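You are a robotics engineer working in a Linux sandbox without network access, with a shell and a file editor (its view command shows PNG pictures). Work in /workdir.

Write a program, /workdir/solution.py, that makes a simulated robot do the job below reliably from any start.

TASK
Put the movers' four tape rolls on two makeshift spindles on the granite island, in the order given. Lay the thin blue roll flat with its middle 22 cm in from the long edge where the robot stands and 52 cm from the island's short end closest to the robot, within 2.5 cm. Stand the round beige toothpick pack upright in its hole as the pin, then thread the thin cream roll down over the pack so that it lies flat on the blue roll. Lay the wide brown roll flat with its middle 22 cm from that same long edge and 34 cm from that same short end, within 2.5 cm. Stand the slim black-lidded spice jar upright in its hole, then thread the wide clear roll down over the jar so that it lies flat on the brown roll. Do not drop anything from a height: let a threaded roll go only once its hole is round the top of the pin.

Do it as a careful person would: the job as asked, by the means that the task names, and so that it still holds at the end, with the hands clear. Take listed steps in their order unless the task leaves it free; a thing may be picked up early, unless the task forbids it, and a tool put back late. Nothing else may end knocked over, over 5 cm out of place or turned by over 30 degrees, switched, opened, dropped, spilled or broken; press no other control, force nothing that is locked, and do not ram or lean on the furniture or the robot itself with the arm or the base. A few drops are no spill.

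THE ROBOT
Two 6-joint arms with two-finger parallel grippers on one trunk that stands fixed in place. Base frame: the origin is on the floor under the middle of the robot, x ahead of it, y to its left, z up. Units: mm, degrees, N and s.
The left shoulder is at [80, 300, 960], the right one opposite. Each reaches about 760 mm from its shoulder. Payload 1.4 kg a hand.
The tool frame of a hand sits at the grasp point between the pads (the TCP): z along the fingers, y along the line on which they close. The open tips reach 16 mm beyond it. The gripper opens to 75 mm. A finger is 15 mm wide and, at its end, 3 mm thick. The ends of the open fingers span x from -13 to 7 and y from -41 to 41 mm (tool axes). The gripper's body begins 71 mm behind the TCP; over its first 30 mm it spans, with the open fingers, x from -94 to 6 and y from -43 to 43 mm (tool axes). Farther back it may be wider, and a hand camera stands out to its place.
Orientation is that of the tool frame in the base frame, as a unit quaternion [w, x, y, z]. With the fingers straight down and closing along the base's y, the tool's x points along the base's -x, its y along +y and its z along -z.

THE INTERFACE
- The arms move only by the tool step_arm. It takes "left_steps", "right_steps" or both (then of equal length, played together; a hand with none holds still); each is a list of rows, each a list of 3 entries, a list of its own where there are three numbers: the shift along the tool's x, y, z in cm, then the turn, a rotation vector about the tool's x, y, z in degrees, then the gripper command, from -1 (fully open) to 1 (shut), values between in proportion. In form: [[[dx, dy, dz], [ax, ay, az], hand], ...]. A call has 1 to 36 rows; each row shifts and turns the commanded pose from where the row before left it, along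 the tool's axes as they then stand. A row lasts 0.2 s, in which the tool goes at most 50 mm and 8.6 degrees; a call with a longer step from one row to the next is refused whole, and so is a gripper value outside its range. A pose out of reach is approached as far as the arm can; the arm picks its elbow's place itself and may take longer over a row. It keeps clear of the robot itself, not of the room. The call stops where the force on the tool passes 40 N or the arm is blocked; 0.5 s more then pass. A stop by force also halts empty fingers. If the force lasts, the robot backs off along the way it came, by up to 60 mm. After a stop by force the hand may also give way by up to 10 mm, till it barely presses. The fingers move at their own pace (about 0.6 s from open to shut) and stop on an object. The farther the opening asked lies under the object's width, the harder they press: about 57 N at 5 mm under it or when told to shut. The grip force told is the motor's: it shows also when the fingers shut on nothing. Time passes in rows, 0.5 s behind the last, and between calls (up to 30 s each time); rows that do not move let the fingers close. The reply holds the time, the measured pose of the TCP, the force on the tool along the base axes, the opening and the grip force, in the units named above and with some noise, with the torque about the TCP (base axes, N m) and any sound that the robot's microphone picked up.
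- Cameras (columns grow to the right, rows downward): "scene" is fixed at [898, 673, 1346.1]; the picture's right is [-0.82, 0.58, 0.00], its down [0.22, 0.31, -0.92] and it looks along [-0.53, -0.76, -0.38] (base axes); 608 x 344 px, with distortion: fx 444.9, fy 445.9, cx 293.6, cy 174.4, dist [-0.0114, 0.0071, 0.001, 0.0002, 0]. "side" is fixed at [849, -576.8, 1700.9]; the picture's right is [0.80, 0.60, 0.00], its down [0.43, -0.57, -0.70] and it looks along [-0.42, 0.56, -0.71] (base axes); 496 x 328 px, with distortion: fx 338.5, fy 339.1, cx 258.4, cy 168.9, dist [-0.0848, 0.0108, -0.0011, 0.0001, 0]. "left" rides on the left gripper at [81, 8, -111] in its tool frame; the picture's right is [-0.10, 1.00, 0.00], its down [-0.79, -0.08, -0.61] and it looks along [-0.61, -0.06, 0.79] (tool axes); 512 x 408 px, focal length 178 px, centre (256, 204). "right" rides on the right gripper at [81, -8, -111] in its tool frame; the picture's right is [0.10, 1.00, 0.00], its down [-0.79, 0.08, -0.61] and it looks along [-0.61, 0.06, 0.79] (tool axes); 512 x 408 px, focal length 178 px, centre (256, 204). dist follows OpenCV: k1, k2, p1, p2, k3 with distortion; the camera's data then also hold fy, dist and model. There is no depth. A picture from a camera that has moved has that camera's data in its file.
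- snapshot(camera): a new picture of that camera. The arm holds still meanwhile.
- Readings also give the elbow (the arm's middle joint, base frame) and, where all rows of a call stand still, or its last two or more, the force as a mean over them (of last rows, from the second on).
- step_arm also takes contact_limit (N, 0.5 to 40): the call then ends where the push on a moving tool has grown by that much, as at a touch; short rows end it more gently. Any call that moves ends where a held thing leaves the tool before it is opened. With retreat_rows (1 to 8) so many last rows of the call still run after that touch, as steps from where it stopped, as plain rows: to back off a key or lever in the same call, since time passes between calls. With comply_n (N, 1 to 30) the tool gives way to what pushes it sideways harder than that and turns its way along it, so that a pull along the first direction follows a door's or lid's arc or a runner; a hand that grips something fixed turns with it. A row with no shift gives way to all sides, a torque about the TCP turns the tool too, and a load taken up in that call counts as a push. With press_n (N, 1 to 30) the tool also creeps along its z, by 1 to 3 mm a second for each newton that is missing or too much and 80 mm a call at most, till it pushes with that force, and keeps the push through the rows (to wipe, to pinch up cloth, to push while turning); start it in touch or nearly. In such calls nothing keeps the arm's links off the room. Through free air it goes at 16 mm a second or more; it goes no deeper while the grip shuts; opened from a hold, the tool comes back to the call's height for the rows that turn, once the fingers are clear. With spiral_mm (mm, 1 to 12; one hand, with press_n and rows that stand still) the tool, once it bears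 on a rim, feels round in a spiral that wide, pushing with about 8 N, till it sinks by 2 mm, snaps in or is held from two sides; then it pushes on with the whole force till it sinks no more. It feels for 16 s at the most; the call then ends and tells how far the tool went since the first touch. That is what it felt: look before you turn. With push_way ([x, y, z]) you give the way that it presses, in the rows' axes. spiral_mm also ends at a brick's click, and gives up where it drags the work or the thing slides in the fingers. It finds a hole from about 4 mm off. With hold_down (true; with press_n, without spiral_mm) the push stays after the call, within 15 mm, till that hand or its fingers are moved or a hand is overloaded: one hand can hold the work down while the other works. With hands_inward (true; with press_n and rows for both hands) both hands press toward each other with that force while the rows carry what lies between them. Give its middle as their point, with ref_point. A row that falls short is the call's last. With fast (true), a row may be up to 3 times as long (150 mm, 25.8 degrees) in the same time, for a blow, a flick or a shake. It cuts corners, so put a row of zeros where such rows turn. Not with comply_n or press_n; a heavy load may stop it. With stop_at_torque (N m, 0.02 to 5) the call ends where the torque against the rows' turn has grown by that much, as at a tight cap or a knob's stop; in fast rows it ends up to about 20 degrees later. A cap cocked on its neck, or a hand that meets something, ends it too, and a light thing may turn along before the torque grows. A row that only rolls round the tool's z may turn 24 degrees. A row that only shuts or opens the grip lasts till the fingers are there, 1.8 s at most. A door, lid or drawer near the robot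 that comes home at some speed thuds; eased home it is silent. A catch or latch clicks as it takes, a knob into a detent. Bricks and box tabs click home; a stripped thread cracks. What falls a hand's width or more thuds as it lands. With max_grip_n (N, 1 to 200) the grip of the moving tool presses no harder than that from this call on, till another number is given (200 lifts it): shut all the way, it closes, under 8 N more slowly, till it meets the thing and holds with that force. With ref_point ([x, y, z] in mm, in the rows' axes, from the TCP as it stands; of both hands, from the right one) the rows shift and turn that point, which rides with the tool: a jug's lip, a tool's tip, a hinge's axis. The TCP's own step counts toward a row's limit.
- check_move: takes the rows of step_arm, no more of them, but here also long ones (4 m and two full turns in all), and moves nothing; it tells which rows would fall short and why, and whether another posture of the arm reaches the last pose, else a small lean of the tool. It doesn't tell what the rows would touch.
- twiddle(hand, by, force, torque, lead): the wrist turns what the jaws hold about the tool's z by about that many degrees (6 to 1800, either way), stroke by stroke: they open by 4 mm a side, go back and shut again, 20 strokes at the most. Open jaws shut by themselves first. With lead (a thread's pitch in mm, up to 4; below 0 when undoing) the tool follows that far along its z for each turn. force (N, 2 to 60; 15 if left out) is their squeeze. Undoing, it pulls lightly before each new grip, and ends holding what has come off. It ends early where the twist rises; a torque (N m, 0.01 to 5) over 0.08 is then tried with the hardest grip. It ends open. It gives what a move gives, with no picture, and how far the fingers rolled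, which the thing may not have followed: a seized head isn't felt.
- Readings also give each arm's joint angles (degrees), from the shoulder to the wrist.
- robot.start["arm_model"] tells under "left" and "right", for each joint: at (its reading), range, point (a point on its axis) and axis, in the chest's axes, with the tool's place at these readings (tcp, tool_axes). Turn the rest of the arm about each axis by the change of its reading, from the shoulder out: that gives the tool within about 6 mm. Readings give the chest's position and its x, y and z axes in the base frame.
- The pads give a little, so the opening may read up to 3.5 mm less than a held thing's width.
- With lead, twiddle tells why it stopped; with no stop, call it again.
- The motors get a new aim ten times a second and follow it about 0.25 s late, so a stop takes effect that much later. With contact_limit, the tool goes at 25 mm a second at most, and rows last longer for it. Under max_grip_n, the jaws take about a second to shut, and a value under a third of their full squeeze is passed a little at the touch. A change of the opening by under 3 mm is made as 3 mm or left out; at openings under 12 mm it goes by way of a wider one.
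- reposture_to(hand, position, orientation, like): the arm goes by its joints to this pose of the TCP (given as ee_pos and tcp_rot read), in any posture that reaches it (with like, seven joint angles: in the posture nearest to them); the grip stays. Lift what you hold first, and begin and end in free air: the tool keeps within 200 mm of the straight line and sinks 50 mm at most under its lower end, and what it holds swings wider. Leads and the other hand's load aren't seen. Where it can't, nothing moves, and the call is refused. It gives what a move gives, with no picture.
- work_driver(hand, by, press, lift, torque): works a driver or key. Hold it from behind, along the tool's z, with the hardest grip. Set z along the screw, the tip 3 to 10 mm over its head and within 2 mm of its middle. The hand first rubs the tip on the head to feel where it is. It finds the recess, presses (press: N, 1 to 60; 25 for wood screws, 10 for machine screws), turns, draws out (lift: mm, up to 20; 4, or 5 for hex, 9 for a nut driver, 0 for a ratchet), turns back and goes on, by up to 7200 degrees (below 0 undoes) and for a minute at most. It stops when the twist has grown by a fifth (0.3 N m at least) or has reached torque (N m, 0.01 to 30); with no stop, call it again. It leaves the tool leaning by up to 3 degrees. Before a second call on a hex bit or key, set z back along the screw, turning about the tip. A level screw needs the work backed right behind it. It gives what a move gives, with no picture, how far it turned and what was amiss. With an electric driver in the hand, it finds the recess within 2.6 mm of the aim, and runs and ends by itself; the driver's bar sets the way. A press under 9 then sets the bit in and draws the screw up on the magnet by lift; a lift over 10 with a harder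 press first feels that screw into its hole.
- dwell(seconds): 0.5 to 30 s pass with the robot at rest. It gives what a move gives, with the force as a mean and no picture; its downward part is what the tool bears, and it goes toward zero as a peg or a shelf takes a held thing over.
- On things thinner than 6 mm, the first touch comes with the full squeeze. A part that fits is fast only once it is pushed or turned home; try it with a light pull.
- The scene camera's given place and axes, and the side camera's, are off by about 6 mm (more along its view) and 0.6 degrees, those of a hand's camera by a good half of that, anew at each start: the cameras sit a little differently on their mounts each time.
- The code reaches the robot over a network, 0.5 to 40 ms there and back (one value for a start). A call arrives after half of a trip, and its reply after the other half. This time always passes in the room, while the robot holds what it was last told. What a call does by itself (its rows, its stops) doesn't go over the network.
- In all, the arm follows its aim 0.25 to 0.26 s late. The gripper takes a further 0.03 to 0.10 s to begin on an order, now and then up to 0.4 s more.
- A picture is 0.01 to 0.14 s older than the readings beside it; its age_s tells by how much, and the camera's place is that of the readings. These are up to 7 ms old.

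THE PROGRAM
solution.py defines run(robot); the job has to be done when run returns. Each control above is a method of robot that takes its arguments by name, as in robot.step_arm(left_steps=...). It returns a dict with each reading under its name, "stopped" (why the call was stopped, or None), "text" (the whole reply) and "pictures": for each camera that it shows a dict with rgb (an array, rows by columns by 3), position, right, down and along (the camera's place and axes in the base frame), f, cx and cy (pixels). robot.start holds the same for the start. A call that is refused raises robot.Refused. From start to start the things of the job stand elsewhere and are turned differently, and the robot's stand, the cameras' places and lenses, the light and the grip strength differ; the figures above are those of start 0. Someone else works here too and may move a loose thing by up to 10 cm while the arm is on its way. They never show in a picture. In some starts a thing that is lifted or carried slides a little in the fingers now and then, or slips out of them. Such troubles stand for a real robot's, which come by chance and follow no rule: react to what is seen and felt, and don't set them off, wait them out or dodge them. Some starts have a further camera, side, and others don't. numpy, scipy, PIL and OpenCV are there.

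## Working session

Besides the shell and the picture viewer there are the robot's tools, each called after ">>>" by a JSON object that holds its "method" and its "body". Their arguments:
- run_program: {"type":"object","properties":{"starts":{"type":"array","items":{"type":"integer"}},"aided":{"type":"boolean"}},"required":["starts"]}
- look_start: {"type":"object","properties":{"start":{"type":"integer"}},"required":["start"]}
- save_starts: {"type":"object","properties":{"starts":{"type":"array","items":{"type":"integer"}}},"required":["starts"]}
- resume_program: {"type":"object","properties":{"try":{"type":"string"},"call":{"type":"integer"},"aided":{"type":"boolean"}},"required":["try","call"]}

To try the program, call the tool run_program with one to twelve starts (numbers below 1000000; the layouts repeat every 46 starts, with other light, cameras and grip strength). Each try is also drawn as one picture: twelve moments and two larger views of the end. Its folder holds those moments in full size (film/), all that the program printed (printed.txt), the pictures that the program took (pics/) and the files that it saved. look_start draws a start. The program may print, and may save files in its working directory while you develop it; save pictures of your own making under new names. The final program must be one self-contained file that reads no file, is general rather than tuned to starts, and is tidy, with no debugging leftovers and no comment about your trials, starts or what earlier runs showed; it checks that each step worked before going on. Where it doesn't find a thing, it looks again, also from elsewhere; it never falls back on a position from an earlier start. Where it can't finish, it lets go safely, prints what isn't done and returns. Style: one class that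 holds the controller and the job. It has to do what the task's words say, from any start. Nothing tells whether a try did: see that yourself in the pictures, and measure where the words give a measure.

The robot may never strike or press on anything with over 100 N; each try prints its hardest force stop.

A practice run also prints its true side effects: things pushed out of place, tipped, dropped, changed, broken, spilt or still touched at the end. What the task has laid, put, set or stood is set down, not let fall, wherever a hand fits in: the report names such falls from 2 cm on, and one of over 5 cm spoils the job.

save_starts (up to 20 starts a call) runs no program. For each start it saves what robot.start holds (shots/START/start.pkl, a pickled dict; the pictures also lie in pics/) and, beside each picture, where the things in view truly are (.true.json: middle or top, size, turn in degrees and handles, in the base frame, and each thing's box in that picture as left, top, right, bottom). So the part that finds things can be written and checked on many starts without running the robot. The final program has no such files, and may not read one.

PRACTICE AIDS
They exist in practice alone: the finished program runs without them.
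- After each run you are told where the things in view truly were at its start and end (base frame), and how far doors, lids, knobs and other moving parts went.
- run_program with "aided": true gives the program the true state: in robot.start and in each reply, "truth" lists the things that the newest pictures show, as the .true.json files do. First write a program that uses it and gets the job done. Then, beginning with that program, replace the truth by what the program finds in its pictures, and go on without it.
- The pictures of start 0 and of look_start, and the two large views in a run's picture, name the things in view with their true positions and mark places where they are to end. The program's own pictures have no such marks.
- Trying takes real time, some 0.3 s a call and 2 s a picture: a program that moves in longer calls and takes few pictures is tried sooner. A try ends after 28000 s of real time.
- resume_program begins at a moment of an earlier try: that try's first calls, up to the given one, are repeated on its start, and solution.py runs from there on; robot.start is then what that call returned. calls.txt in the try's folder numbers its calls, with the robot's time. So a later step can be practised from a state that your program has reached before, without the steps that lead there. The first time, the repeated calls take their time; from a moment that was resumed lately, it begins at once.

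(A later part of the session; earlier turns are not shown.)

```bash
cd /workdir; cat src/head.py src/init.py; cat src/job.py
```

```text
"""Threads four tape rolls on two makeshift spindles on the granite island.

Things are round, so a pose is six numbers: the middle of the foot and the axis. One Kalman filter holds
these poses, the island's corner and the error of every camera. Units are mm and degrees.
"""
import contextlib
import itertools
import re
from types import SimpleNamespace as Record

import cv2
import numpy as np
from scipy.linalg import block_diag
from scipy.spatial import KDTree
from scipy.spatial.transform import Rotation

TOP, SLAB = 914.0, 30.0
UP = np.array([0.0, 0.0, 1.0])
HANDS = {"left": 1, "right": -1}
HAND_ERROR = np.array([5, 5, 7, 3, 3, 3.0])
HAND_DRIFT = np.array([1.8, 1.8, 1.8, 0.4, 0.4, 0.4])
CAMERA_ERROR = np.array([6, 6, 6, 0.5, 0.5, 0.5])

# The island's edges: a point counted from the corner, and the direction with the top on its right.
EDGES = {"long edge": ((0, -450, 0), (0, 1, 0)), "short end": ((240, 0, 0), (1, 0, 0))}

# Mean and spread of log brightness, warmth, tint and upright stripes, with the granite's colour as zero.
PAINTS = {
    "granite": ((0, 0, 0, -0.45), (0.11, 0.04, 0.012, 0.45)),
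    "shade": ((-0.3, 0.02, 0.015, -0.4), (0.2, 0.06, 0.025, 0.55)),
    "glare": ((0.3, -0.11, -0.01, -0.3), (0.16, 0.06, 0.016, 0.6)),
    "blue": ((-0.65, -0.56, -0.12, -0.4), (0.25, 0.1, 0.07, 0.8)),
    "blue top": ((-0.15, -0.52, -0.09, -0.4), (0.2, 0.14, 0.08, 0.9)),
    "cream": ((0, -0.045, -0.029, -0.5), (0.17, 0.026, 0.009, 0.6)),
    "cream top": ((0.4, -0.085, -0.043, -0.5), (0.11, 0.03, 0.014, 0.9)),
    "brown": ((-0.77, 0.45, 0.01, -0.2), (0.21, 0.085, 0.025, 0.8)),
    "brown top": ((-0.28, 0.3, 0.025, -0.6), (0.2, 0.13, 0.028, 0.8)),
    "clear": ((-0.38, 0.36, -0.122, -0.3), (0.27, 0.06, 0.025, 0.8)),
    "clear top": ((0.1, 0.24, -0.12, -0.6), (0.18, 0.09, 0.035, 0.9)),
    "card": ((-0.55, 0.165, -0.01, -0.6), (0.22, 0.04, 0.018, 0.7)),
    "card top": ((0.07, 0.14, -0.045, -0.6), (0.15, 0.08, 0.03, 1.0)),
    "sticks": ((-0.02, -0.012, -0.002, 0.7), (0.22, 0.028, 0.014, 0.55)),
    "stick tips": ((0.45, -0.09, -0.03, -0.2), (0.07, 0.028, 0.024, 0.6)),
    "label": ((0.05, -0.13, -0.005, -0.1), (0.26, 0.04, 0.02, 0.8)),
    "spice": ((-1.05, 0.13, 0.6, -0.3), (0.42, 0.1, 0.17, 0.9)),
    "lid": ((-1.45, -0.14, 0.02, -0.4), (0.5, 0.07, 0.055, 1.0)),
    "lid top": ((-0.6, -0.21, -0.005, -0.6), (0.2, 0.05, 0.025, 0.8)),
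}
UNGLARED = np.float32([-0.05, 0.026, 0])
PAINT = {name: index for index, name in enumerate(PAINTS)}
TELLING = np.array([0.4 if name.startswith(("card", "label", "lid")) else 1 for name in PAINTS] + [0, 0])
STONE, NOTHING = len(PAINTS), len(PAINTS) + 1


def thing(*tubes):
    """A thing made of tubes: outer radius, inner radius, bottom, top, paint of the wall, paint of the top."""
    return Record(tubes=[(*tube[:4], PAINT[tube[4]], PAINT[tube[5]]) for tube in tubes],
                  radius=tubes[0][0], hole=tubes[-1][1], height=tubes[-1][3])


def roll(paint, radius, height):
    top = paint + " top"
    return thing((radius, 44, 1.4, height - 1.4, paint, top), (44, 41, 0, height, top, top),
                 (41, 38, 0, height, "card", "card top"))


THINGS = {
    "blue": roll("blue", 50, 24),
    "brown": roll("brown", 54, 48),
    "clear": roll("clear", 54, 48),
    "jar": thing((22, 0, 3, 13, "spice", "spice"), (22, 0, 13, 71, "label", "spice"),
                 (22, 0, 71, 76, "spice", "spice"), (19.6, 0, 76, 86.5, "spice", "spice"),
                 (19.5, 0, 86.5, 99.3, "lid", "lid top")),
    "cream": roll("cream", 50, 24),
    "pack": thing((30.7, 0, 1.5, 67, "sticks", "stick tips")),
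}


def placing(name, hosts, spot, rise=20, fall=0, drag=0, pitch=0, task=None):
    """A step that puts a thing at a spot, counted from under its last host or else from the island's corner.

    Tipped forward by `pitch`, the thing clears what is there at `rise` over the spot, is lowered to `fall` over it,
    and is drawn back by `drag`.
    """
    return Record(name=name, hosts=hosts, spot=spot, level=spot[2], rise=rise, fall=fall, drag=drag, pitch=pitch,
                  task=task)


STEPS = {step.name: step for step in (
    placing("blue", (), (220, -520, 0), task="lay the blue roll in its place"),
    placing("pack", ("blue",), (0, 0, 0), 38, task="stand the toothpick pack in the blue roll"),
    placing("cream", ("blue", "pack"), (0, 0, 24), 55, 15, task="thread the cream roll over the pack"),
    placing("brown", (), (220, -340, 0), task="lay the brown roll in its place"),
    placing("jar", ("brown",), (0, 0, 0), 62, task="stand the spice jar in the brown roll"),
    placing("clear", ("brown", "jar"), (0, 0, 48), 65, task="thread the clear roll over the jar"))}
SITES = STEPS["blue"], STEPS["brown"]

# A roll is held by its wall and a pin by its body. A roll that overhangs another can be held by its faces, as a
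# hook for a pin that is out of reach. Per hold: the jaws' openings for taking and for putting, how much they open
# to let go, and the way in and out as offsets (up, back).
HOLDS = {
    "wall": Record(taking=46, putting=24, loose=14, far=(75, 50), near=(35, 0), out=(40, 0)),
    "body": Record(taking=75, putting=75, loose=25, far=(70, 110), near=(15, 55), out=(40, 0)),
    "faces": Record(taking=75, putting=48, loose=30, far=(40, 90), near=(0, 45), out=(0, 50)),
}

# One finger's outline as the hand camera sees it, in tool axes with y counted from the pad.
FINGER = np.array([(-53, 0, -55), (-8, 0, 14.4), (7.5, 0, 16), (6, 2.4, 16), (5.3, 7.6, -10.6), (6.5, 24.4, -53.6),
                   (8, 24, -66), (-60, 24, -70)])

# Balls round the hand (x, y, z, radius in tool axes): one finger, counted from its pad, and the rest.
FINGER_BALLS = np.array([(-1, 2, 11, 6), (-3, 3, -2, 10), (-8, 6, -20, 15), (-16, 12, -40, 22), (-16, 14, -62, 24),
                         (-55, 10, -62, 24)])
HAND_BALLS = np.array([(-20, 22, -88, 30), (-20, -22, -88, 30), (-68, 22, -88, 30), (-68, -22, -88, 30),
                       (-44, 0, -130, 35), (-44, 0, -170, 42), (-44, 0, -240, 45),
                       (20, 4, -122, 10), (45, 6, -122, 10), (65, 7, -122, 10), (88, 8, -120, 17)])
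HEADINGS = np.arange(-50, 51, 10)
IMPOSSIBLE = 1000
FAR = 715  # Up to this far from its first joint, an arm takes a pin with ease.
SPARE = 7  # Nearer than this to its full stretch, the soft arm cannot be steered.

# Where the left hand waits and where else it looks from: place, heading and tilt. The right one mirrors it.
LOOKOUTS = [((330, 400, 1075), -15, 31), ((420, 170, 1110), -15, 35), ((360, 600, 1080), 5, 38)]


def unit(vectors):
    return vectors / (np.linalg.norm(vectors, axis=-1, keepdims=True) + 1e-12)


def turn(rotation_vector):
    return Rotation.from_rotvec(rotation_vector, degrees=True).as_matrix()


def twist(axes):
    return Rotation.from_matrix(axes).as_rotvec(degrees=True)


def frame(point, axes=np.eye(3)):
    """One frame, or a stack of them."""
    result = np.zeros(max(np.shape(point)[:-1], axes.shape[:-2], key=len) + (4, 4))
    result[..., :3, :3], result[..., :3, 3], result[..., 3, 3] = axes, point, 1
    return result


def facing(heading, tilt):
    """The tool's axes with the fingers tilted from straight down toward a heading."""
    return turn([0, 0, heading]) @ turn([0, 180 - tilt, 0])


def ahead(tools, up=UP):
    """The level direction in which tools point, be their jaws side by side or one over the other."""
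    return unit(np.cross(tools[..., :3, 1] + np.cross(up, tools[..., :3, 2]), up))


def between(start, end, pace):
    """Frames that lead evenly from one to the other, without the first."""
    shift, swing = end[:3, 3] - start[:3, 3], twist(start[:3, :3].T @ end[:3, :3])
    count = 1 + int(max(np.linalg.norm(shift) / pace, np.linalg.norm(swing) / 7))
    shares = np.arange(1, count + 1)[:, None] / count
    return frame(start[:3, 3] + shares * shift, start[:3, :3] @ turn(shares * swing))


def carried(by, pose):
    """A thing's pose, given in the frame `by`, in that frame's parent."""
    return np.r_[by[:3, :3] @ pose[:3] + by[:3, 3], by[:3, :3] @ pose[3:]]


def cheapest(plans):
    return min(plans, key=lambda plan: plan.cost)


def blur(image, sigma):
    return cv2.GaussianBlur(image, (0, 0), sigma)


def project(view, points):
    depth = points[..., 2:]
    return np.where(depth > 5, points[..., :2] / np.maximum(depth, 5) * view.focal + view.centre, -99)


def cells(view, points):
    """Row and column of the pixels that show the points; those outside land on the unusable border."""
    scale = view.focal / np.maximum(points[..., 2], 0.01)
    return tuple(np.clip(points[..., i] * scale + float(view.centre[i] + 0.5), 0, size - 1).astype(np.int32)
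                 for i, size in zip((1, 0), view.usable.shape))


def sample(image, pixels):
    return cv2.remap(image, pixels.astype(np.float32), None, cv2.INTER_LINEAR, borderMode=cv2.BORDER_REPLICATE)


def cast(name, pose, rays):
    """How far along each ray from the camera it meets the thing, and the paint there."""
    foot, axis, shape = pose[:3], unit(pose[3:]), THINGS[name]
    depth, paint = np.full(len(rays), np.inf), np.full(len(rays), NOTHING)
    middle = foot + axis * shape.height / 2
    if middle @ middle - np.max(unit(rays) @ middle, initial=0) ** 2 > shape.radius ** 2 + shape.height ** 2 / 4:
        return depth, paint
    eye_height, rise = -foot @ axis, rays @ axis + 1e-9
    eye, flat = -foot - eye_height * axis, rays - rise[:, None] * axis
    a, b = (flat ** 2).sum(1) + 1e-9, flat @ eye

    def within(radius):
        root = np.sqrt(np.maximum(b * b - a * (eye @ eye - radius ** 2), 0))
        return (-b - root) / a, (-b + root) / a

    for outer, inner, bottom, top, wall, face in shape.tubes:
        ends = (bottom - eye_height) / rise, (top - eye_height) / rise
        enter, leave = within(outer)
        enter, leave = np.maximum(enter, np.minimum(*ends)), np.minimum(leave, np.maximum(*ends))
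        hole = within(inner)
        enter = np.where((enter > hole[0]) & (enter < hole[1]), hole[1], enter)
        hit = (enter > 0) & (enter < leave) & (enter < depth)
        depth[hit], paint[hit] = enter[hit], np.where(enter == ends[1], face, wall)[hit]
    return depth, paint


def climb(score, start, spread, rounds, rng):
    """Cross-entropy search for the best score; `score` gets the present guess and the tries round it."""
    best, scatter = start, 2 * spread
    for _ in range(rounds):
        tries = best + rng.standard_normal((240, len(start))) @ np.linalg.cholesky(scatter).T
        surprise = ((tries - start) * np.linalg.solve(spread, (tries - start).T).T).sum(1)
        elite = tries[np.argsort(0.004 * surprise - score(best, tries))[:14]]
        best, scatter = elite.mean(0), 1.5 * np.cov(elite.T) + 0.1 * scatter
    return best


class Job:
    def __init__(self, robot):
        self.robot, self.now, self.rng = robot, robot.start, np.random.default_rng(0)
        pictures = robot.start["pictures"]
        self.fixed = [camera for camera in pictures if camera not in HANDS]
        self.part = {name: 6 * i + np.arange(6) for i, name in enumerate([*THINGS, *HANDS, *self.fixed])}
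        size = 6 * len(self.part) + 3
        self.part.update({name: [size - 1 - i] for i, name in enumerate([*EDGES, "yaw"])})
        self.state, self.doubt = np.zeros(size), np.zeros((size, size))
        self.found, self.unsure, self.setbacks = set(), set(THINGS), []
        self.held, self.granite, self.arms = {}, {}, {}
        self.assume("long edge", 300, 300)
        self.assume("short end", 250, 300)
        self.assume("yaw", 0, 0.5)
        for camera in self.fixed:
            self.assume(camera, 0, CAMERA_ERROR)
        for hand in HANDS:
            self.assume(hand, 0, HAND_ERROR)
            tool = self.reading(hand)
            self.arms[hand] = Record(
                chain=self.chain(robot.start["arm_model"][hand], robot.start["chest position"]),
                mount=np.linalg.inv(tool) @ self.camera_frame(pictures[hand]), mount_error=np.zeros(3),
                seen_at=tool, spin=0, aim=tool, jaws=75, hold=None, parked=False, astray=False)

    def reading(self, hand):
        w, x, y, z = self.now[hand + "_tcp_rot"]
        return frame(self.now[hand + "_ee_pos"], Rotation.from_quat([x, y, z, w]).as_matrix())

    # ---- The job

    def picture(self, camera):
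        if camera in HANDS:
            self.come_to_rest(camera)
        return self.robot.snapshot(camera=camera)["pictures"][camera]

    def look(self, camera, wanted=(), edges=False):
        seen = self.study(self.develop(camera, self.picture(camera)), wanted, edges)
        self.unsure -= seen
        return seen

    def begin(self):
        """Takes stock of the room, brings the hands over the top and finds how their cameras sit."""
        for camera in self.fixed:
            self.unsure -= self.study(self.develop(camera, self.robot.start["pictures"][camera]), THINGS, True)
        for hand, arm in self.arms.items():
            raised = frame(max(1020 - arm.aim[2, 3], 0) * UP) @ arm.aim
            self.move(hand, [raised, raised @ frame(np.zeros(3), turn([0, -14, 0]))])
        self.park()
        for hand in HANDS:
            picture = self.picture(hand)
            self.calibrate(self.develop(hand, picture))
            self.unsure -= self.study(self.develop(hand, picture), THINGS, True)

    def survey(self):
        """Looks from one place after another till every thing and edge is found, first nearby and then anywhere."""
        views = [(camera, None) for camera in self.fixed]
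        views += [(hand, index) for index in range(len(LOOKOUTS)) for hand in HANDS]
        for _ in range(2):
            for camera, lookout in views:
                if not self.unsure and self.found >= set(EDGES):
                    return
                self.park(but=camera)
                if camera in HANDS:
                    self.go_to_lookout(camera, lookout)
                self.look(camera, [name for name in THINGS if name in self.unsure], True)
            self.found -= self.unsure
        if self.unsure or not self.found >= set(EDGES):
            raise LookupError("not found: " + ", ".join({*THINGS, *EDGES} - self.found))

    def done(self, name):
        hosts = STEPS[name].hosts
        if not self.found >= {name, *hosts, *EDGES} or name in self.held or name in self.unsure:
            return False
        if hosts:
            inner, outer = sorted((THINGS[name], THINGS[hosts[-1]]), key=lambda shape: shape.hole)
            play = outer.hole - inner.radius + 7
        else:
            play = 22 if any(self.done(pin) for pin in STEPS if STEPS[pin].hosts == (name,)) else 12
        miss, axis = np.split(self.pose(name) - np.r_[self.goal(STEPS[name]), 0, 0, 0], 2)
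        return np.hypot(*miss[:2]) < play and abs(miss[2]) < 9 and unit(axis)[2] > np.cos(np.radians(10))

    def sight(self, hand, name, witnesses=()):
        """Makes sure by the hand's camera, or else by others, that the thing is still where the hand is going."""
        expected = self.pose(name)[:3]
        if name not in self.look(hand, [name]) and not any(name in self.look(camera) for camera in witnesses):
            self.unsure.add(name)
            raise RuntimeError(f"the {name} is not in sight")
        if np.linalg.norm(self.pose(name)[:3] - expected) > 20:
            raise RuntimeError(f"the {name} is not where it was")

    def close_in(self, plan):
        """Brings the open fingers round the thing; gives how far their tips get past where they are to grip."""
        name, hand, front = plan.name, plan.hand, ahead(plan.stance)
        for _ in range(4):
            self.steer(hand, self.stance(plan))
            self.sight(hand, name, self.fixed)
            beyond, aside, above = [front, np.cross(UP, front), UP] @ (self.tool(hand) - self.stance(plan))[:3, 3]
            spent = self.margins(hand, self.arms[hand].aim)[0] < SPARE + 2
            if (spent or abs(beyond) < 5) and abs(aside) < 3 and abs(above) < 3.5:
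                break
        past = beyond + 16 * front @ plan.stance[:3, 2]
        if abs(aside) > 8 or above > 7 or past < -15:
            raise RuntimeError(f"the fingers do not get round the {name}")
        return past

    def pick(self, plan):
        """Takes hold of the thing; tells whether the hold is good enough to carry it."""
        name, hand, shape, hold = plan.name, plan.hand, THINGS[plan.name], HOLDS[plan.hold]
        self.park(but=hand)
        self.arms[hand].jaws, self.arms[hand].hold = hold.taking, plan.hold
        self.travel(hand, self.stance(plan, *hold.far))
        self.sight(hand, name)
        plan = self.plan(plan.steps, [hand], plan.hold)
        if plan.cost >= IMPOSSIBLE:
            raise RuntimeError(f"the {hand} hand has no way to the {name}")
        self.travel(hand, self.stance(plan, *hold.near))
        self.steer(hand, self.stance(plan, *hold.near))
        self.sight(hand, name)
        past = self.close_in(plan)
        self.set_jaws(hand, 0, max_grip_n=30 if name == "pack" else 200)
        size = shape.height if plan.hold == "faces" else shape.radius - shape.hole
        least, most = (size - 7, size + 11) if shape.hole else (size, 2 * size + 4)
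        if not least < self.now[hand + "_grip_width"] < most:
            self.unsure.add(name)
            raise RuntimeError(f"the fingers have not caught the {name}")
        self.grabbed(name, hand)
        return shape.hole or (past > 8 and self.grip(name)[2, 3] < shape.height - 3)

    def draw_in(self, name):
        """Brings a pin that only the fingertips hold nearer, just off the top, to be taken anew."""
        hand = self.held[name]
        self.steer(hand, self.backed(self.tool(hand), 10, 5))
        self.steer(hand, self.backed(self.tool(hand), 0, 45))
        self.look(hand, [name])
        self.rise(hand, TOP - self.pose(name)[2])
        self.release(name)

    def hook(self, noose):
        """Threads the held roll over a far pin, drags that nearer and lifts the roll off again."""
        hand, pin = self.held[noose.name], noose.hosts[0]
        self.lower(noose)
        self.rise(hand, 5)  # Takes up the joints' friction, or the hand would dip as it draws back.
        for back in (noose.drag, THINGS[pin].radius - THINGS[noose.name].hole):
            self.steer(hand, self.backed(self.tool(hand), 0, back), stride=8)
        self.stand(pin, np.r_[self.pose(noose.name)[:2], TOP], 8)
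        self.unsure.add(pin)
        self.rise(hand, noose.rise + 15)
        if pin not in self.look(hand, [pin]) or self.pose(noose.name)[2] < TOP + THINGS[pin].height + 15:
            raise RuntimeError(f"the hook has not come clear of the {pin}")

    def carry(self, plan):
        if not self.pick(plan):
            return self.draw_in(plan.name)
        self.rise(plan.hand, 35)
        self.look(plan.hand, [plan.name])
        if plan.hold == "faces":
            self.hook(plan.steps[0])
        self.put(plan.steps[-1])

    def fitting(self, step):
        """The heading's turn and the cost of a step for a thing as it is held."""
        hand, grip = self.held[step.name], self.grip(step.name, step.pitch)
        turns, costs = self.stances(hand, step.name, self.arms[hand].hold, grip[None], step)
        return turns[0], costs[0]

    def check_place(self, step):
        if any(host in self.unsure or (step.task and not self.done(host)) for host in step.hosts):
            raise RuntimeError(f"the place for the {step.name} is not as it was")
        if self.fitting(step)[1] >= IMPOSSIBLE:
            raise RuntimeError(f"the {step.name} cannot be put down as it is held")

    def lower(self, step):
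        """Brings the held thing over its place, lines it up by pictures and lowers it."""
        self.check_place(step)
        name, hand, heading = step.name, self.held[step.name], self.fitting(step)[0]
        finger_room = heading[:, 1] * np.sign(self.grip(name)[1, 3]) * (3 if step.task and step.level else 0)
        in_hand, place = lambda: self.state[self.part[name]][:3], lambda: self.goal(step) + finger_room
        stance = lambda height: frame(place() + height * UP, heading) @ self.grip(name, step.pitch)
        self.travel(hand, stance(step.rise + 8))
        looks = (self.look(camera, step.hosts[:1]) for camera in (hand, *self.fixed))
        if not any(seen & set(step.hosts) or not step.hosts for seen in looks):
            self.unsure |= set(step.hosts)
        for attempt in range(5):
            self.check_place(step)
            self.steer(hand, stance(step.rise), in_hand())
            seen = self.look(hand, [name])
            allowed = 2.6 + attempt * (1.8 if "jar" in (name, *step.hosts) else 0.6)
            if name in seen and np.hypot(*(self.pose(name)[:2] - place()[:2])) < allowed:
                break
        else:
            raise RuntimeError(f"the {name} does not line up")
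        for _ in range(3):
            self.steer(hand, stance(step.fall), in_hand(), 9)
            self.look(hand)
            miss = self.pose(name)[:3] - place() - step.fall * UP
            if miss[2] < 5 and np.hypot(*miss[:2]) < 6:
                break
        if miss[2] > 10:
            raise RuntimeError(f"the {name} does not go down")

    def put(self, step):
        self.lower(step)
        self.release(step.name, step.level, threaded=step.task and step.level)

    def release(self, name, level=0, threaded=False):
        """Stops pressing down, opens the fingers, draws them out and sees how the thing lies."""
        hand = self.held[name]
        arm, foot = self.arms[hand], np.r_[self.pose(name)[:2], TOP + level]
        hold, resting = HOLDS[arm.hold], self.backed(self.tool(hand), foot[2] - self.pose(name)[2])
        pressing = (self.reading(hand) - arm.aim)[2, 3]
        if pressing > 12:
            self.move(hand, [frame((pressing - 5) * UP) @ arm.aim], 10)
        del self.held[name]
        self.assume(name, np.r_[foot, UP], [5, 5, 5, 0.07, 0.07, 0])
        self.unsure.add(name)
        self.set_jaws(hand, self.now[hand + "_grip_width"] + (7 if threaded else hold.loose))
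        if arm.hold == "faces":
            self.steer(hand, resting)  # The unloaded hand springs up, and its lower finger would drag the roll.
        self.steer(hand, self.backed(self.tool(hand), *hold.out), stride=25)
        self.travel(hand, self.backed(self.tool(hand), 20, 45))
        if name in self.look(hand, [name]) and self.done(name):
            self.stand(name, np.r_[self.pose(name)[:2], foot[2]], 2.5)

    def back_off(self):
        """Lifts the hands clear from wherever a setback has left them."""
        for hand, arm in self.arms.items():
            if not arm.parked:
                empty, arm.astray = hand not in self.held.values(), True
                if empty and arm.jaws == 0:
                    self.set_jaws(hand, self.now[hand + "_grip_width"] + 20)
                if empty and arm.hold == "faces":
                    self.steer(hand, self.backed(self.tool(hand), *HOLDS["faces"].out))
                self.rise(hand, max(TOP + 160 - self.tool(hand)[2, 3], 15))

    def recover(self):
        """Gets the hands clear after a setback, and sets a held thing aside."""
        self.back_off()
        for name, hand in list(self.held.items()):
            self.look(hand, [name])
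            cost = lambda step: self.fitting(step)[1] + 0.1 * np.linalg.norm(self.goal(step) - self.pose(name)[:3])
            self.put(self.perch(hand) if self.arms[hand].hold == "faces" else min(self.asides(name), key=cost))

    def work(self):
        """Carries things till every step holds, also after a last look with the hands clear."""
        checked, troubled = False, False
        for _ in range(30):
            try:
                if troubled:
                    self.recover()
                troubled = False
                self.survey()
                step = next((step for step in STEPS.values() if not self.done(step.name)), None)
                if step:
                    checked = False
                    self.carry(self.choose(step))
                elif checked:
                    return self.park()
                else:
                    checked, self.unsure = True, {name for name in THINGS if THINGS[name].hole}
            except RuntimeError as trouble:
                print("Setback:", trouble)
                troubled = True
                self.setbacks.append(str(trouble))
                if self.setbacks.count(str(trouble)) > 4:
                    raise

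    def let_go(self):
        """Lowers whatever is still held till it touches, and takes the hands away."""
        for name, hand in list(self.held.items()):
            with contextlib.suppress(RuntimeError):
                down = frame((TOP - 5 - self.pose(name)[2]) * UP) @ self.arms[hand].aim
                self.move(hand, [self.reachable(hand, down)], 5, contact_limit=15)
            if name in self.held:
                self.release(name)
        self.back_off()
        self.park()

    def run(self):
        for phase in (self.begin, self.work, self.let_go):
            try:
                phase()
            except (RuntimeError, LookupError, ValueError, self.robot.Refused) as trouble:
                print("Stopped:", trouble)
        left = [step.task for name, step in STEPS.items() if not self.done(name)]
        print("Not done: " + "; ".join(left) if left else "Both spindles are done.")


def run(robot):
    Job(robot).run()
```

```bash
cd /workdir; cat src/move.py; cat dev/p1.py dev/h2.py; cat dev/harness.py
```

```text
    # ---- Moving

    def move(self, hand, aims=(), pace=30, rest=0, **options):
        """Commands the hand through the aims; raises RuntimeError if it is stopped or loses its load."""
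        arm, path = self.arms[hand], [self.arms[hand].aim]
        for aim in aims:
            path += list(between(path[-1], aim, pace))
        path = np.array(path + path[-1:] * rest)
        rows = [[(step[:3, 3] / 10).tolist(), twist(step[:3, :3]).tolist(), float(1 - arm.jaws / 37.5)]
                for step in np.linalg.inv(path[:-1]) @ path[1:]]
        lag = np.clip((arm.aim - self.reading(hand))[:3, 3], -20, 45)
        arm.aim, arm.parked = path[-1], arm.parked and not len(aims)
        for first in range(0, len(rows), 36):
            self.now = self.robot.step_arm(**{hand + "_steps": rows[first:first + 36]}, **options)
            short = re.findall(r"short by ([\d.]+) mm and ([\d.]+) degrees", self.now["text"])
            stuck = any(float(mm) > 2 or float(degrees) > 6 for mm, degrees in short)
            trouble = self.now["stopped"] or (stuck and f"the {hand} arm cannot get there")
            if trouble or short:
                tool, arm.astray = self.reading(hand), True
                arm.aim = frame(tool[:3, 3] + lag if trouble else arm.aim[:3, 3], tool[:3, :3])
            for name in list(self.held):
                if self.now[self.held[name] + "_grip_width"] < 6:
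                    self.lose(name)
                    trouble = f"the {name} has slipped out of the fingers"
            if trouble:
                raise RuntimeError(trouble)

    def lose(self, name):
        foot = self.pose(name)[:3]
        del self.held[name]
        self.stand(name, np.r_[foot[:2], TOP], 20)
        self.unsure.add(name)

    def come_to_rest(self, hand):
        """A joint that sticks may break free late, so this waits till the readings stand still."""
        for _ in range(4):
            before = self.reading(hand)
            self.move(hand, rest=1)
            if abs(self.reading(hand) - before).max() < 1.5:
                break

    def set_jaws(self, hand, width, **options):
        self.arms[hand].jaws = min(width, 75)
        self.move(hand, rest=3, **options)

    def reachable(self, hand, aim, point=np.zeros(3)):
        """The nearest aim that leaves the elbow a little bent: drawn back, or tilted up about a point of the load."""
        backs, tilts = np.reshape(np.mgrid[0:60, 0:13 if point.any() else 1], (2, -1, 1))
        tilted = aim @ frame(point, turn(tilts * (np.cross(ahead(aim), UP) @ aim[:3, :3]))) @ frame(-point)
        aims = frame(-backs * self.outward(hand, aim[:3, 3])) @ tilted
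        return aims[np.argmin((backs + 1.5 * tilts)[:, 0] + 100 * np.maximum(SPARE - self.margins(hand, aims)[0], 0))]

    def travel(self, hand, goal):
        """Goes round the things to a goal in free air; there it sets the aim anew if a stop has blurred it."""
        arm = self.arms[hand]
        sag = np.clip(arm.aim[2, 3] - self.reading(hand)[2, 3], 12, 50)
        aims = [self.reachable(hand, frame(sag * UP) @ self.aims(hand, tool)) for tool in self.route(hand, goal)]
        self.move(hand, aims, 20 if self.held else 30)
        if arm.astray:
            quaternion = np.roll(Rotation.from_matrix(arm.aim[:3, :3]).as_quat(), 1).tolist()
            with contextlib.suppress(self.robot.Refused):
                self.now = self.robot.reposture_to(hand=hand, position=arm.aim[:3, 3].tolist(), orientation=quaternion,
                                                   like=self.now[hand + "_joint angles"])
                arm.astray = False

    def steer(self, hand, goal, point=np.zeros(3), stride=14):
        """Leads a point of the tool straight to where the goal has it, making up for sag and friction.

        Upright corrections are halved where the arm overshoots, and grow where it sticks.
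        """
        arm, where = self.arms[hand], lambda tool: tool[:3, :3] @ point + tool[:3, 3]
        start, end = where(self.tool(hand)), where(goal)
        count, gain, last = 1 + int(np.linalg.norm(end - start) / stride), 0.7, 0
        for index in range(count + 6):
            tool, lag = self.tool(hand), (arm.aim - self.reading(hand))[:3, 3]
            miss = start + (end - start) * min(index / count, 1) - where(tool)
            bearing = lag[2] < -20
            level = abs(miss[2]) < 2 or (bearing and miss[2] < 0)
            if index >= count and not level:
                gain = gain / 2 if miss[2] * last < 0 else min(1.5 * gain, 1.1) if abs(miss[2] - last) < 1 else gain
            shift = miss * [1, 1, 0 if level else gain] + (end - start) / count * (index < count)
            shift, last = unit(shift) * min(np.linalg.norm(shift), 1.5 * stride), miss[2]
            swing = twist(goal[:3, :3] @ tool[:3, :3].T)
            swing *= 0.7 * (np.linalg.norm(swing) > 1.5)
            aim = frame(where(arm.aim) + shift, turn(swing)) @ frame(-where(arm.aim)) @ arm.aim
            aim = self.reachable(hand, aim, point)
            arrived = index >= count and level and np.linalg.norm(where(aim) - where(arm.aim)) < 1.6
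            strained = np.linalg.norm(lag * [1, 1, 0.6]) > 40 and shift @ lag > 0
            if arrived or strained or (bearing and end[2] < start[2] - 2):
                break
            self.move(hand, [aim], 10, rest=1)

    def rise(self, hand, height):
        self.steer(hand, self.backed(self.tool(hand), height), stride=25)

    def go_to_lookout(self, hand, index=0):
        place, heading, tilt = LOOKOUTS[index]
        if index or not self.arms[hand].parked:
            self.travel(hand, frame(np.multiply(place, [1, HANDS[hand], 1]), facing(HANDS[hand] * heading, tilt)))
            self.arms[hand].parked = index == 0

    def park(self, but=None):
        for hand in HANDS:
            if hand != but:
                self.go_to_lookout(hand)
import sys,time,pickle,numpy as np
from core import *
from summ import layout
np.set_printoptions(precision=0,suppress=True,linewidth=200)
def job(s):
    j=Job(Record(start=pickle.load(open(f'../shots/{s}/start.pkl','rb')))); o=layout(s)
    for n in THINGS: j.stand(n,np.r_[o[n],TOP],1)
    j.assume('long edge',o['corner'][0],1); j.assume('short end',o['corner'][1],1); j.found|=set(EDGES); j.unsure=set()
    return j
def play(j,upto=None):
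    out=''
    for _ in range(14):
        n=next((n for n in STEPS if not j.done(n)),None)
        if not n or n==upto: break
        try: p=j.choose(STEPS[n])
        except RuntimeError as e: out+=' FAIL '+str(e); break
        st=p.steps[-1]
        out+=f" {p.name}{'HOOK' if p.hold=='faces' else '^' if st.hosts and not st.task else '*'+str(j.goal(st)[:2]) if not st.task else ''} {p.hand[0]}{np.degrees(np.arccos(-p.stance[2,2])):.0f}"+f"/{p.cost:.0f}"
        if p.hold=='faces':
            pin=p.steps[0].hosts[0]; w=-p.steps[0].drag*j.outward(p.hand,j.pose(pin)[:3]); j.stand(pin,j.pose(pin)[:3]+w-unit(w)*(38-THINGS[pin].radius),1)
        j.stand(p.name,j.goal(p.steps[-1]),1)
    else: out+=' LOOP'
    return out
def one(s):
    t=time.time(); return f'{s}:'+play(job(s))+f' {time.time()-t:.1f}s'
if __name__=='__main__':
    from multiprocessing import Pool
    with Pool(2) as P: print('\n'.join(P.map(one,[int(a) for a in sys.argv[1:]] or range(34),1)))
from p1 import *
def one(a):
    s,pin=a; j=job(s); rng=np.random.default_rng(s); play(j,pin); p=j.pose(pin)[:3]
    for _ in range(4000):
        an=rng.uniform(0,6.3); q=p+rng.uniform(40,110)*np.array([np.cos(an),np.sin(an),0]); d=min(np.hypot(*(q-a.chain.base)[:2]) for a in j.arms.values())
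        if d>(750 if pin=='pack' else 770): break
    else: return ''
    j.stand(pin,q,1); t=time.time(); return f'{s} {pin} {q[:2]} d{d:.0f}:'+play(j,'brown' if pin=='pack' else None)+f' {time.time()-t:.0f}s'
if __name__=='__main__':
    from multiprocessing import Pool
    with Pool(2) as P: print('\n'.join(filter(None,P.map(one,[(s,p) for s in range(34) for p in ('pack','jar')],1))))


class Dev(Job):
    def __init__(s, robot):
        s.log, s.txt, s.tag = [], '', ''
        super().__init__(robot)
    def note(s, n, si, good):
        s.txt += f" {n}:" + (f"{si.colours:.2f}/{si.edges:.2f}{'' if good else '!'}" if si else '-')
    def measure(s, v, n):
        s.si = super().measure(v, n); return s.si
    def candidates(s, *a):
        r = super().candidates(*a); s.note(a[1] + '?', r[0] if r else None, True); return r
    def follow(s, v, n):
        g = super().follow(v, n); s.note(n, s.si, g); s.si = None; return g
    def picture(s, camera):
        p = super().picture(camera); s.last = dict(p); s.truth = s.robot.truth
        return p
    def study(s, view, wanted=(), edges=False):
        import copy, sys
        before = copy.deepcopy({k: v for k, v in vars(s).items() if k not in ('robot', 'log', 'last', 'now', 'truth')})
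        s.txt = ''; seen = super().study(view, wanted, edges)
        where = '<'.join(f.name + ':' + str(f.lineno) for f in __import__('traceback').extract_stack()[::-1][1:4] if f.name not in ('look', 'sight', 'work', 'run'))
        err = ''
        if getattr(s, 'truth', None):
            kinds = {'masking tape roll': ['cream', 'blue'], 'packing tape roll': ['brown', 'clear'], 'toothpick pack': ['pack'], 'paprika jar': ['jar']}
            for t in s.truth:
                ks = [k for k in kinds.get(t['name'], []) if k in s.found]
                if ks:
                    d = {k: s.pose(k)[:3] + unit(s.pose(k)[3:]) * THINGS[k].height / 2 - t['centre'] for k in ks}; k = min(d, key=lambda k: np.linalg.norm(d[k]))
                    if k in s.held or k in wanted or np.linalg.norm(d[k]) > 10 or t['tilt'] > 3: err += f" {k}{d[k]}t{t['tilt']}"
        print(f"  #{len(s.log)} look {view.camera} {where} H{s.state[s.part[view.camera]]}{err} |{s.txt.replace(':-','-')}")
        if hasattr(s, 'last'):
            pic = dict(s.last); pic['rgb'] = cv2.imencode('.png', np.asarray(pic['rgb']))[1]
        else: pic = None
        s.log.append(dict(before=before, now={k: v for k, v in s.now.items() if k != 'pictures'}, pic=pic, cam=view.camera, wanted=list(wanted), edges=edges, where=where, truth=getattr(s, 'truth', None), after=s.state.copy()))
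        return seen
    def move(s, hand, *a, **k):
        try: super().move(hand, *a, **k)
        finally: print(s.calls, s.now['clock'], hand, 'aim', s.arms[hand].aim[:3, 3], 'at', s.reading(hand)[:3, 3], s.now[hand + '_joint angles'], s.now[hand + '_ft_force'], s.now[hand + '_grip_width'], file=MOVES)
    def pick(s, p):
        print(f"PICK {p.name} {p.hand} cost {p.cost:.0f} tilt {np.degrees(np.arccos(-p.stance[2,2])):.0f} off {p.stance[:3,3]} at {s.pose(p.name)[:3]} to {s.goal(p.steps[0])} {p.hold} aside {not p.steps[0].task} t={s.now['clock']} call {s.calls}")
        return super().pick(p)
    def close_in(s, p):
        r = super().close_in(p); print('  CLOSE past', round(r, 1), 'plan', p.stance[2, 3].round(1), np.degrees(np.arccos(-p.stance[2,2])).round(), 'true', (s.tool(p.hand)[2, 3] - TOP).round(1), np.degrees(np.arccos(-s.tool(p.hand)[2,2])).round(1)); return r
    def steer(s, hand, goal, point=np.zeros(3), stride=14):
        c = s.calls; super().steer(hand, goal, point, stride); q = np.r_[point, 1]
        print(f"  steer {s.calls-c} miss{((s.tool(hand)-goal)@q)[:3]} ang {np.linalg.norm(twist(goal[:3,:3].T@s.tool(hand)[:3,:3])):.1f} lag{(s.arms[hand].aim-s.reading(hand))[:3,3]} F{s.now[hand+'_ft_force']} w{s.now[hand+'_grip_width']}")
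    def set_jaws(s, hand, width, **k):
        super().set_jaws(hand, width, **k); print('  jaws', round(width), s.now[hand + '_grip_width'], s.now[hand + '_finger_force'])
    def release(s, name, *a, **k):
        print('  RELEASE', name, s.pose(name)[:3] - s.goal(STEPS[name]), 'tilt', round(np.degrees(np.arccos(unit(s.pose(name)[3:])[2])), 1))
        super().release(name, *a, **k); print('  LIES', name, s.pose(name)[:3] - s.goal(STEPS[name]), s.done(name))
    @property
    def calls(s): return s.robot.calls


class Counter:
    def __init__(s, robot): s.r, s.calls, s.start, s.Refused = robot, 0, robot.start, robot.Refused
    def step_arm(s, **k):
        s.calls += 1; r = s.r.step_arm(**k)
        if r["stopped"] or any("sound" in x or "heard" in x or "out of reach" in x for x in r): print("  REPLY", s.calls, {a: b for a, b in r.items() if a not in ("text", "pictures", "truth") and not a.startswith(("left_", "right_", "chest")) and "allow" not in a})
        return r
    def reposture_to(s, **k): s.calls += 1; print("  resync"); return s.r.reposture_to(**k)
    def snapshot(s, **k): s.calls += 1; r = s.r.snapshot(**k); s.truth = r.get('truth'); return r


def run(robot):
    import sys, pickle, io
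    np.set_printoptions(precision=1, suppress=True, linewidth=200)
    global MOVES; MOVES = open('moves.txt', 'w', buffering=1)
    out = sys.stdout; sys.stdout = open('notes.txt', 'w', buffering=1)
    j = Dev(Counter(robot))
    try: j.run()
    finally:
        print('END', {n: (j.pose(n)[:3]).round().tolist() for n in THINGS}, j.island(j.state)[:2, 3], 'calls', j.calls)
        verdict = ''
        T = robot.snapshot(camera='scene').get('truth') or []
        C = [t['top'] for t in T + (robot.start.get('truth') or []) if 'near corner' in t['name']]
        if C:
            for k, g in (('masking', (60, -90)), ('toothpick', (60, -90)), ('packing', (60, 90)), ('paprika', (60, 90))):
                for t in sorted((t for t in T if k in t['name']), key=lambda t: t['centre'][2]):
                    d = np.subtract(t['centre'], [C[0][0] + g[0], C[0][1] + g[1], TOP]); verdict += f" {k[:4]}({d[0]:.0f},{d[1]:.0f},{d[2]:.0f})" + (f"t{t['tilt']}" if t['tilt'] > 2 else '')
        print('VERDICT' + verdict)
        sys.stdout = out; pickle.dump(j.log, open('log.pkl', 'wb'))
        print(''.join((l[:24] + '\n' if 'PICK' in l else l) for l in open('notes.txt') if l.startswith(('Setback', 'Stopped', 'Not done', 'Both', '  REPLY', 'VERDICT')) or 'aside True' in l)[-900:])
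```

```bash
cd /workdir; cat src/know.py; cat runs/037_start38/printed.txt; cat runs/037_start41/printed.txt
```

```text
    # ---- The filter

    def assume(self, name, value, deviations):
        """Sets one part of the state anew, unrelated to the rest."""
        part = self.part[name]
        self.state[part], self.doubt[part], self.doubt[:, part] = value, 0, 0
        self.doubt[part, part] = np.square(deviations)

    def loosen(self, name, deviations):
        self.doubt[self.part[name], self.part[name]] += np.square(deviations)

    def stand(self, name, foot, deviation):
        """Notes that a thing stands upright about there."""
        self.assume(name, np.r_[foot, UP], [deviation, deviation, 0.5, 0.005, 0.005, 0])
        self.found.add(name)

    def drift(self, hand, tool):
        """A hand's error changes as it moves, and wildly so along the arm where the elbow is nearly straight.

        It stems from the joints before the last, so in tool axes it turns with that one.
        """
        arm, part, spin = self.arms[hand], self.part[hand], self.now[hand + "_joint angles"][-1]
        change, outward = np.linalg.inv(arm.seen_at) @ tool, self.outward(hand, tool[:3, 3])
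        way = np.linalg.norm(change[:3, 3]) / 100 + Rotation.from_matrix(change[:3, :3]).magnitude() / 0.3
        kept = np.exp(-(0.3 + way) * (HAND_DRIFT / HAND_ERROR) ** 2 / 2)
        wild = np.interp(self.margins(hand, np.array([arm.seen_at, tool]))[0].min(), [2, 8, 40], [25, 10, 0])
        onward = np.eye(len(self.state))
        onward[np.ix_(part, part)] = kept * block_diag(np.eye(3), turn((spin - arm.spin) * UP))
        self.state, self.doubt, arm.seen_at, arm.spin = onward @ self.state, onward @ self.doubt @ onward.T, tool, spin
        self.loosen(hand, HAND_ERROR * np.sqrt(1 - kept ** 2))
        self.doubt[np.ix_(part[:3], part[:3])] += wild ** 2 * (np.outer(outward, outward) + 0.12 * np.diag(UP))

    def truly(self, camera, told, state):
        error = state[self.part[camera]]
        return frame(told[:3, 3] + error[:3], told[:3, :3] @ turn(error[3:]))

    def placed(self, view, state):
        """Where the view's camera really was."""
        if view.camera not in HANDS:
            return self.truly(view.camera, view.told, state)
        arm = self.arms[view.camera]
        return self.truly(view.camera, view.tool, state) @ arm.mount @ frame(arm.mount_error)

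    def island(self, state):
        """The frame of the island's near corner."""
        x, y, yaw = (state[self.part[name][0]] for name in (*EDGES, "yaw"))
        return frame(turn(yaw * UP) @ [x, y, TOP], turn(yaw * UP))

    def expected(self, view, name, state):
        """The pose of a thing or an island's edge in the camera's frame; a held thing's state is in tool axes."""
        if name in EDGES:
            island, (middle, run) = self.island(state), np.array(EDGES[name], float)
            outside = (view.told[:3, 3] - island[:3, 3]) @ np.cross(UP, run) > 0
            pose = carried(island, np.r_[middle - SLAB * outside * UP, run])
        else:
            pose = state[self.part[name]]
        if name in self.held:
            arm = self.arms[self.held[name]]
            if self.held[name] == view.camera:
                return carried(np.linalg.inv(arm.mount @ frame(arm.mount_error)), pose)
            pose = carried(self.truly(self.held[name], self.reading(self.held[name]), state), pose)
        return carried(np.linalg.inv(self.placed(view, state)), pose)

    def poses(self, view, but=None):
        return {name: self.expected(view, name, self.state) for name in THINGS if name in self.found and name != but}

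    def linearise(self, view, name, state):
        pose, slopes = self.expected(view, name, state), np.zeros((6, len(state)))
        for part in {view.camera, name, self.held.get(name, "yaw")}:
            for index in self.part[part]:
                nudged = state + 1e-3 * (np.arange(len(state)) == index)
                slopes[:, index] = (self.expected(view, name, nudged) - pose) * 1e3
        return pose, slopes

    @staticmethod
    def slack(pose):
        """Covariance of what the plain shapes leave unexplained."""
        result = np.diag([0.3 + pose[:3] @ pose[:3] * 0.002 ** 2] * 3 + [0.015 ** 2] * 3)
        result[:3, :3] += np.outer(pose[:3], pose[:3]) * 0.012 ** 2
        return result

    def measure(self, view, name):
        """Fits a thing or an edge near where it is expected; None where too little of it is in view."""
        pose, slopes = self.linearise(view, name, self.state)
        others = self.poses(view, name)
        patch = self.patch(name, pose, others)
        if patch.on @ view.usable[cells(view, patch.points)] < 0.25:
            return None
        return self.fit(view, name, pose, slopes @ self.doubt @ slopes.T + self.slack(pose), others)

    def absorb(self, view, name, sight):
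        """Corrects the state by a sighting, unless the two contradict each other."""
        state, noise = self.state, sight.noise + self.slack(sight.pose)
        for _ in range(3):
            pose, slopes = self.linearise(view, name, state)
            news = sight.pose - pose - slopes @ (self.state - state)
            weight = np.linalg.inv(slopes @ self.doubt @ slopes.T + noise)
            gain = self.doubt @ slopes.T @ weight
            state = self.state + gain @ news
        if news @ weight @ news > 30:
            return False
        doubt = self.doubt - gain @ slopes @ self.doubt
        self.state, self.doubt = state, (doubt + doubt.T) / 2
        return True

    def candidates(self, view, name, around=None):
        """Sightings of an upright thing anywhere on the top, or within a hand's breadth of a place; best first."""
        x, y = self.island(self.state)[:2, 3]
        y = y if "short end" in self.found else 700
        spots = np.dstack(np.broadcast_arrays(*np.ogrid[x + 10:920:7, -650:y - 10:7], TOP)).reshape(-1, 3)
        if around is not None:
            spots = spots[np.linalg.norm(spots - around, axis=1) < 160]
        for other in self.found & set(THINGS) - set(self.held) - {name}:
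            gap = np.linalg.norm((spots - self.state[self.part[other]][:3])[:, :2], axis=1)
            spots = spots[(gap > THINGS[name].radius + THINGS[other].radius - 20)
                          | (gap < abs(THINGS[name].hole - THINGS[other].hole) / 2)]
        if STEPS[name].level and self.found >= set(STEPS[name].hosts):
            spots = np.vstack([spots, self.goal(STEPS[name])])
        kept, sights = (self.state.copy(), self.doubt.copy(), set(self.found)), []
        for spot in self.scan(view, name, spots, self.poses(view, name)):
            self.stand(name, spot, 12)
            sights.append(self.measure(view, name))
            if sights[-1]:
                sights[-1].spot = spot
        self.state, self.doubt, self.found = kept
        return sorted(filter(None, sights), key=lambda sight: -sight.quality)

    # ---- Looking

    def follow(self, view, name):
        """Sees a known thing or edge where it is expected, and learns from it; notes it if its place is empty."""
        if name in THINGS:
            self.loosen(name, [1, 1, 1, 0.025, 0.025, 0.025] if name in self.held else [0.3, 0.3, 0, 0, 0, 0])
        sight = self.measure(view, name)
        plain = bool(sight) and min(sight.colours, sight.edges) > 0.2 and sight.quality > 0.35
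        good = plain and self.absorb(view, name, sight)
        if sight and not good and (plain or sight.quality < 0.3):
            view.missed.add(name)
        return good

    def search(self, view, name, quality):
        """Looks for a thing that is not where it was, or has not been seen yet."""
        if name in self.held:
            self.loosen(name, [7, 7, 7, 0.15, 0.15, 0.15])
            return self.follow(view, name)
        around = self.state[self.part[name]][:3] if name in self.found else None
        sights = self.candidates(view, name, around)
        if not sights or sights[0].quality <= quality:
            return False
        self.stand(name, sights[0].spot, 40)
        return self.absorb(view, name, sights[0])

    def search_edge(self, view, name):
        """Slides an edge across the picture to where the granite ends."""
        kept, scores = self.state[self.part[name]], {}
        for place in np.arange(*((200, 520) if name == "long edge" else (60, 800)), 6.0):
            self.assume(name, place, 12)
            pose = self.expected(view, name, self.state)
            scores[place] = self.rate(view, self.patch(name, pose, self.poses(view)), pose, pose[None])[0]
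        self.assume(name, max(scores, key=scores.get), 12)
        sight = self.measure(view, name)
        self.assume(name, kept, 300)
        if sight and sight.colours > 0.45 and sight.edges > 0.35:
            self.assume(name, max(scores, key=scores.get), 50)
            self.absorb(view, name, sight)
            self.found.add(name)

    def study(self, view, wanted=(), edges=False):
        """Learns what a view shows, surest things first; gives the names of those seen."""
        def prominence(name):
            pose = self.expected(view, name, self.state)
            patch = self.patch(name, pose, self.poses(view, name))
            shown = patch.on @ view.usable[cells(view, patch.points)]
            return shown / np.linalg.norm(pose[:3]) * (1 if THINGS[name].hole else 0.4)

        order = sorted(self.found & set(THINGS), key=prominence, reverse=True)
        seen = {name for name in order if self.follow(view, name)}
        if view.camera in HANDS and view.missed - set(self.held) and seen <= set(self.held):
            doubt = self.doubt.copy()
            self.loosen(view.camera, 1.5 * HAND_ERROR)
            seen |= {name for name in order if name not in self.held and self.follow(view, name)}
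            if seen <= set(self.held):
                self.doubt = doubt
        lost = [name for name in THINGS if name in {*wanted, *view.missed} - seen]
        seen |= {name for name in lost if self.search(view, name, 0.4 if name in wanted else 0.55)}
        for name in EDGES if edges else ():
            if name in self.found:
                self.follow(view, name)
            elif name == "long edge" or "long edge" in self.found:
                self.search_edge(view, name)
        return seen

    def grabbed(self, name, hand):
        """Notes that a thing now rides with the hand."""
        self.assume(name, carried(np.linalg.inv(self.tool(hand)), self.pose(name)), [4, 4, 4, 0.06, 0.06, 0.06])
        self.held[name] = hand

    def tool(self, hand):
        """Where the hand really is."""
        return self.truly(hand, self.reading(hand), self.state)

    def pose(self, name):
        """A thing's pose in the base frame."""
        pose, hand = self.state[self.part[name]], self.held.get(name)
        return carried(self.tool(hand), pose) if hand else pose.copy()
Setback: the fingers do not get round the jar
Setback: the fingers do not get round the jar
Setback: the fingers do not get round the jar
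Setback: the fingers do not get round the jar
Setback: the fingers do not get round the jar
Stopped: the fingers do not get round the jar
Not done: stand the spice jar in the brown roll; thread the clear roll over the jar
Setback: the pack is not where it was
Setback: the fingers do not get round the jar
Setback: the fingers do not get round the jar
Setback: the fingers do not get round the jar
Setback: the fingers do not get round the jar
Setback: the fingers do not get round the jar
Stopped: the fingers do not get round the jar
Not done: stand the spice jar in the brown roll; thread the clear roll over the jar
```

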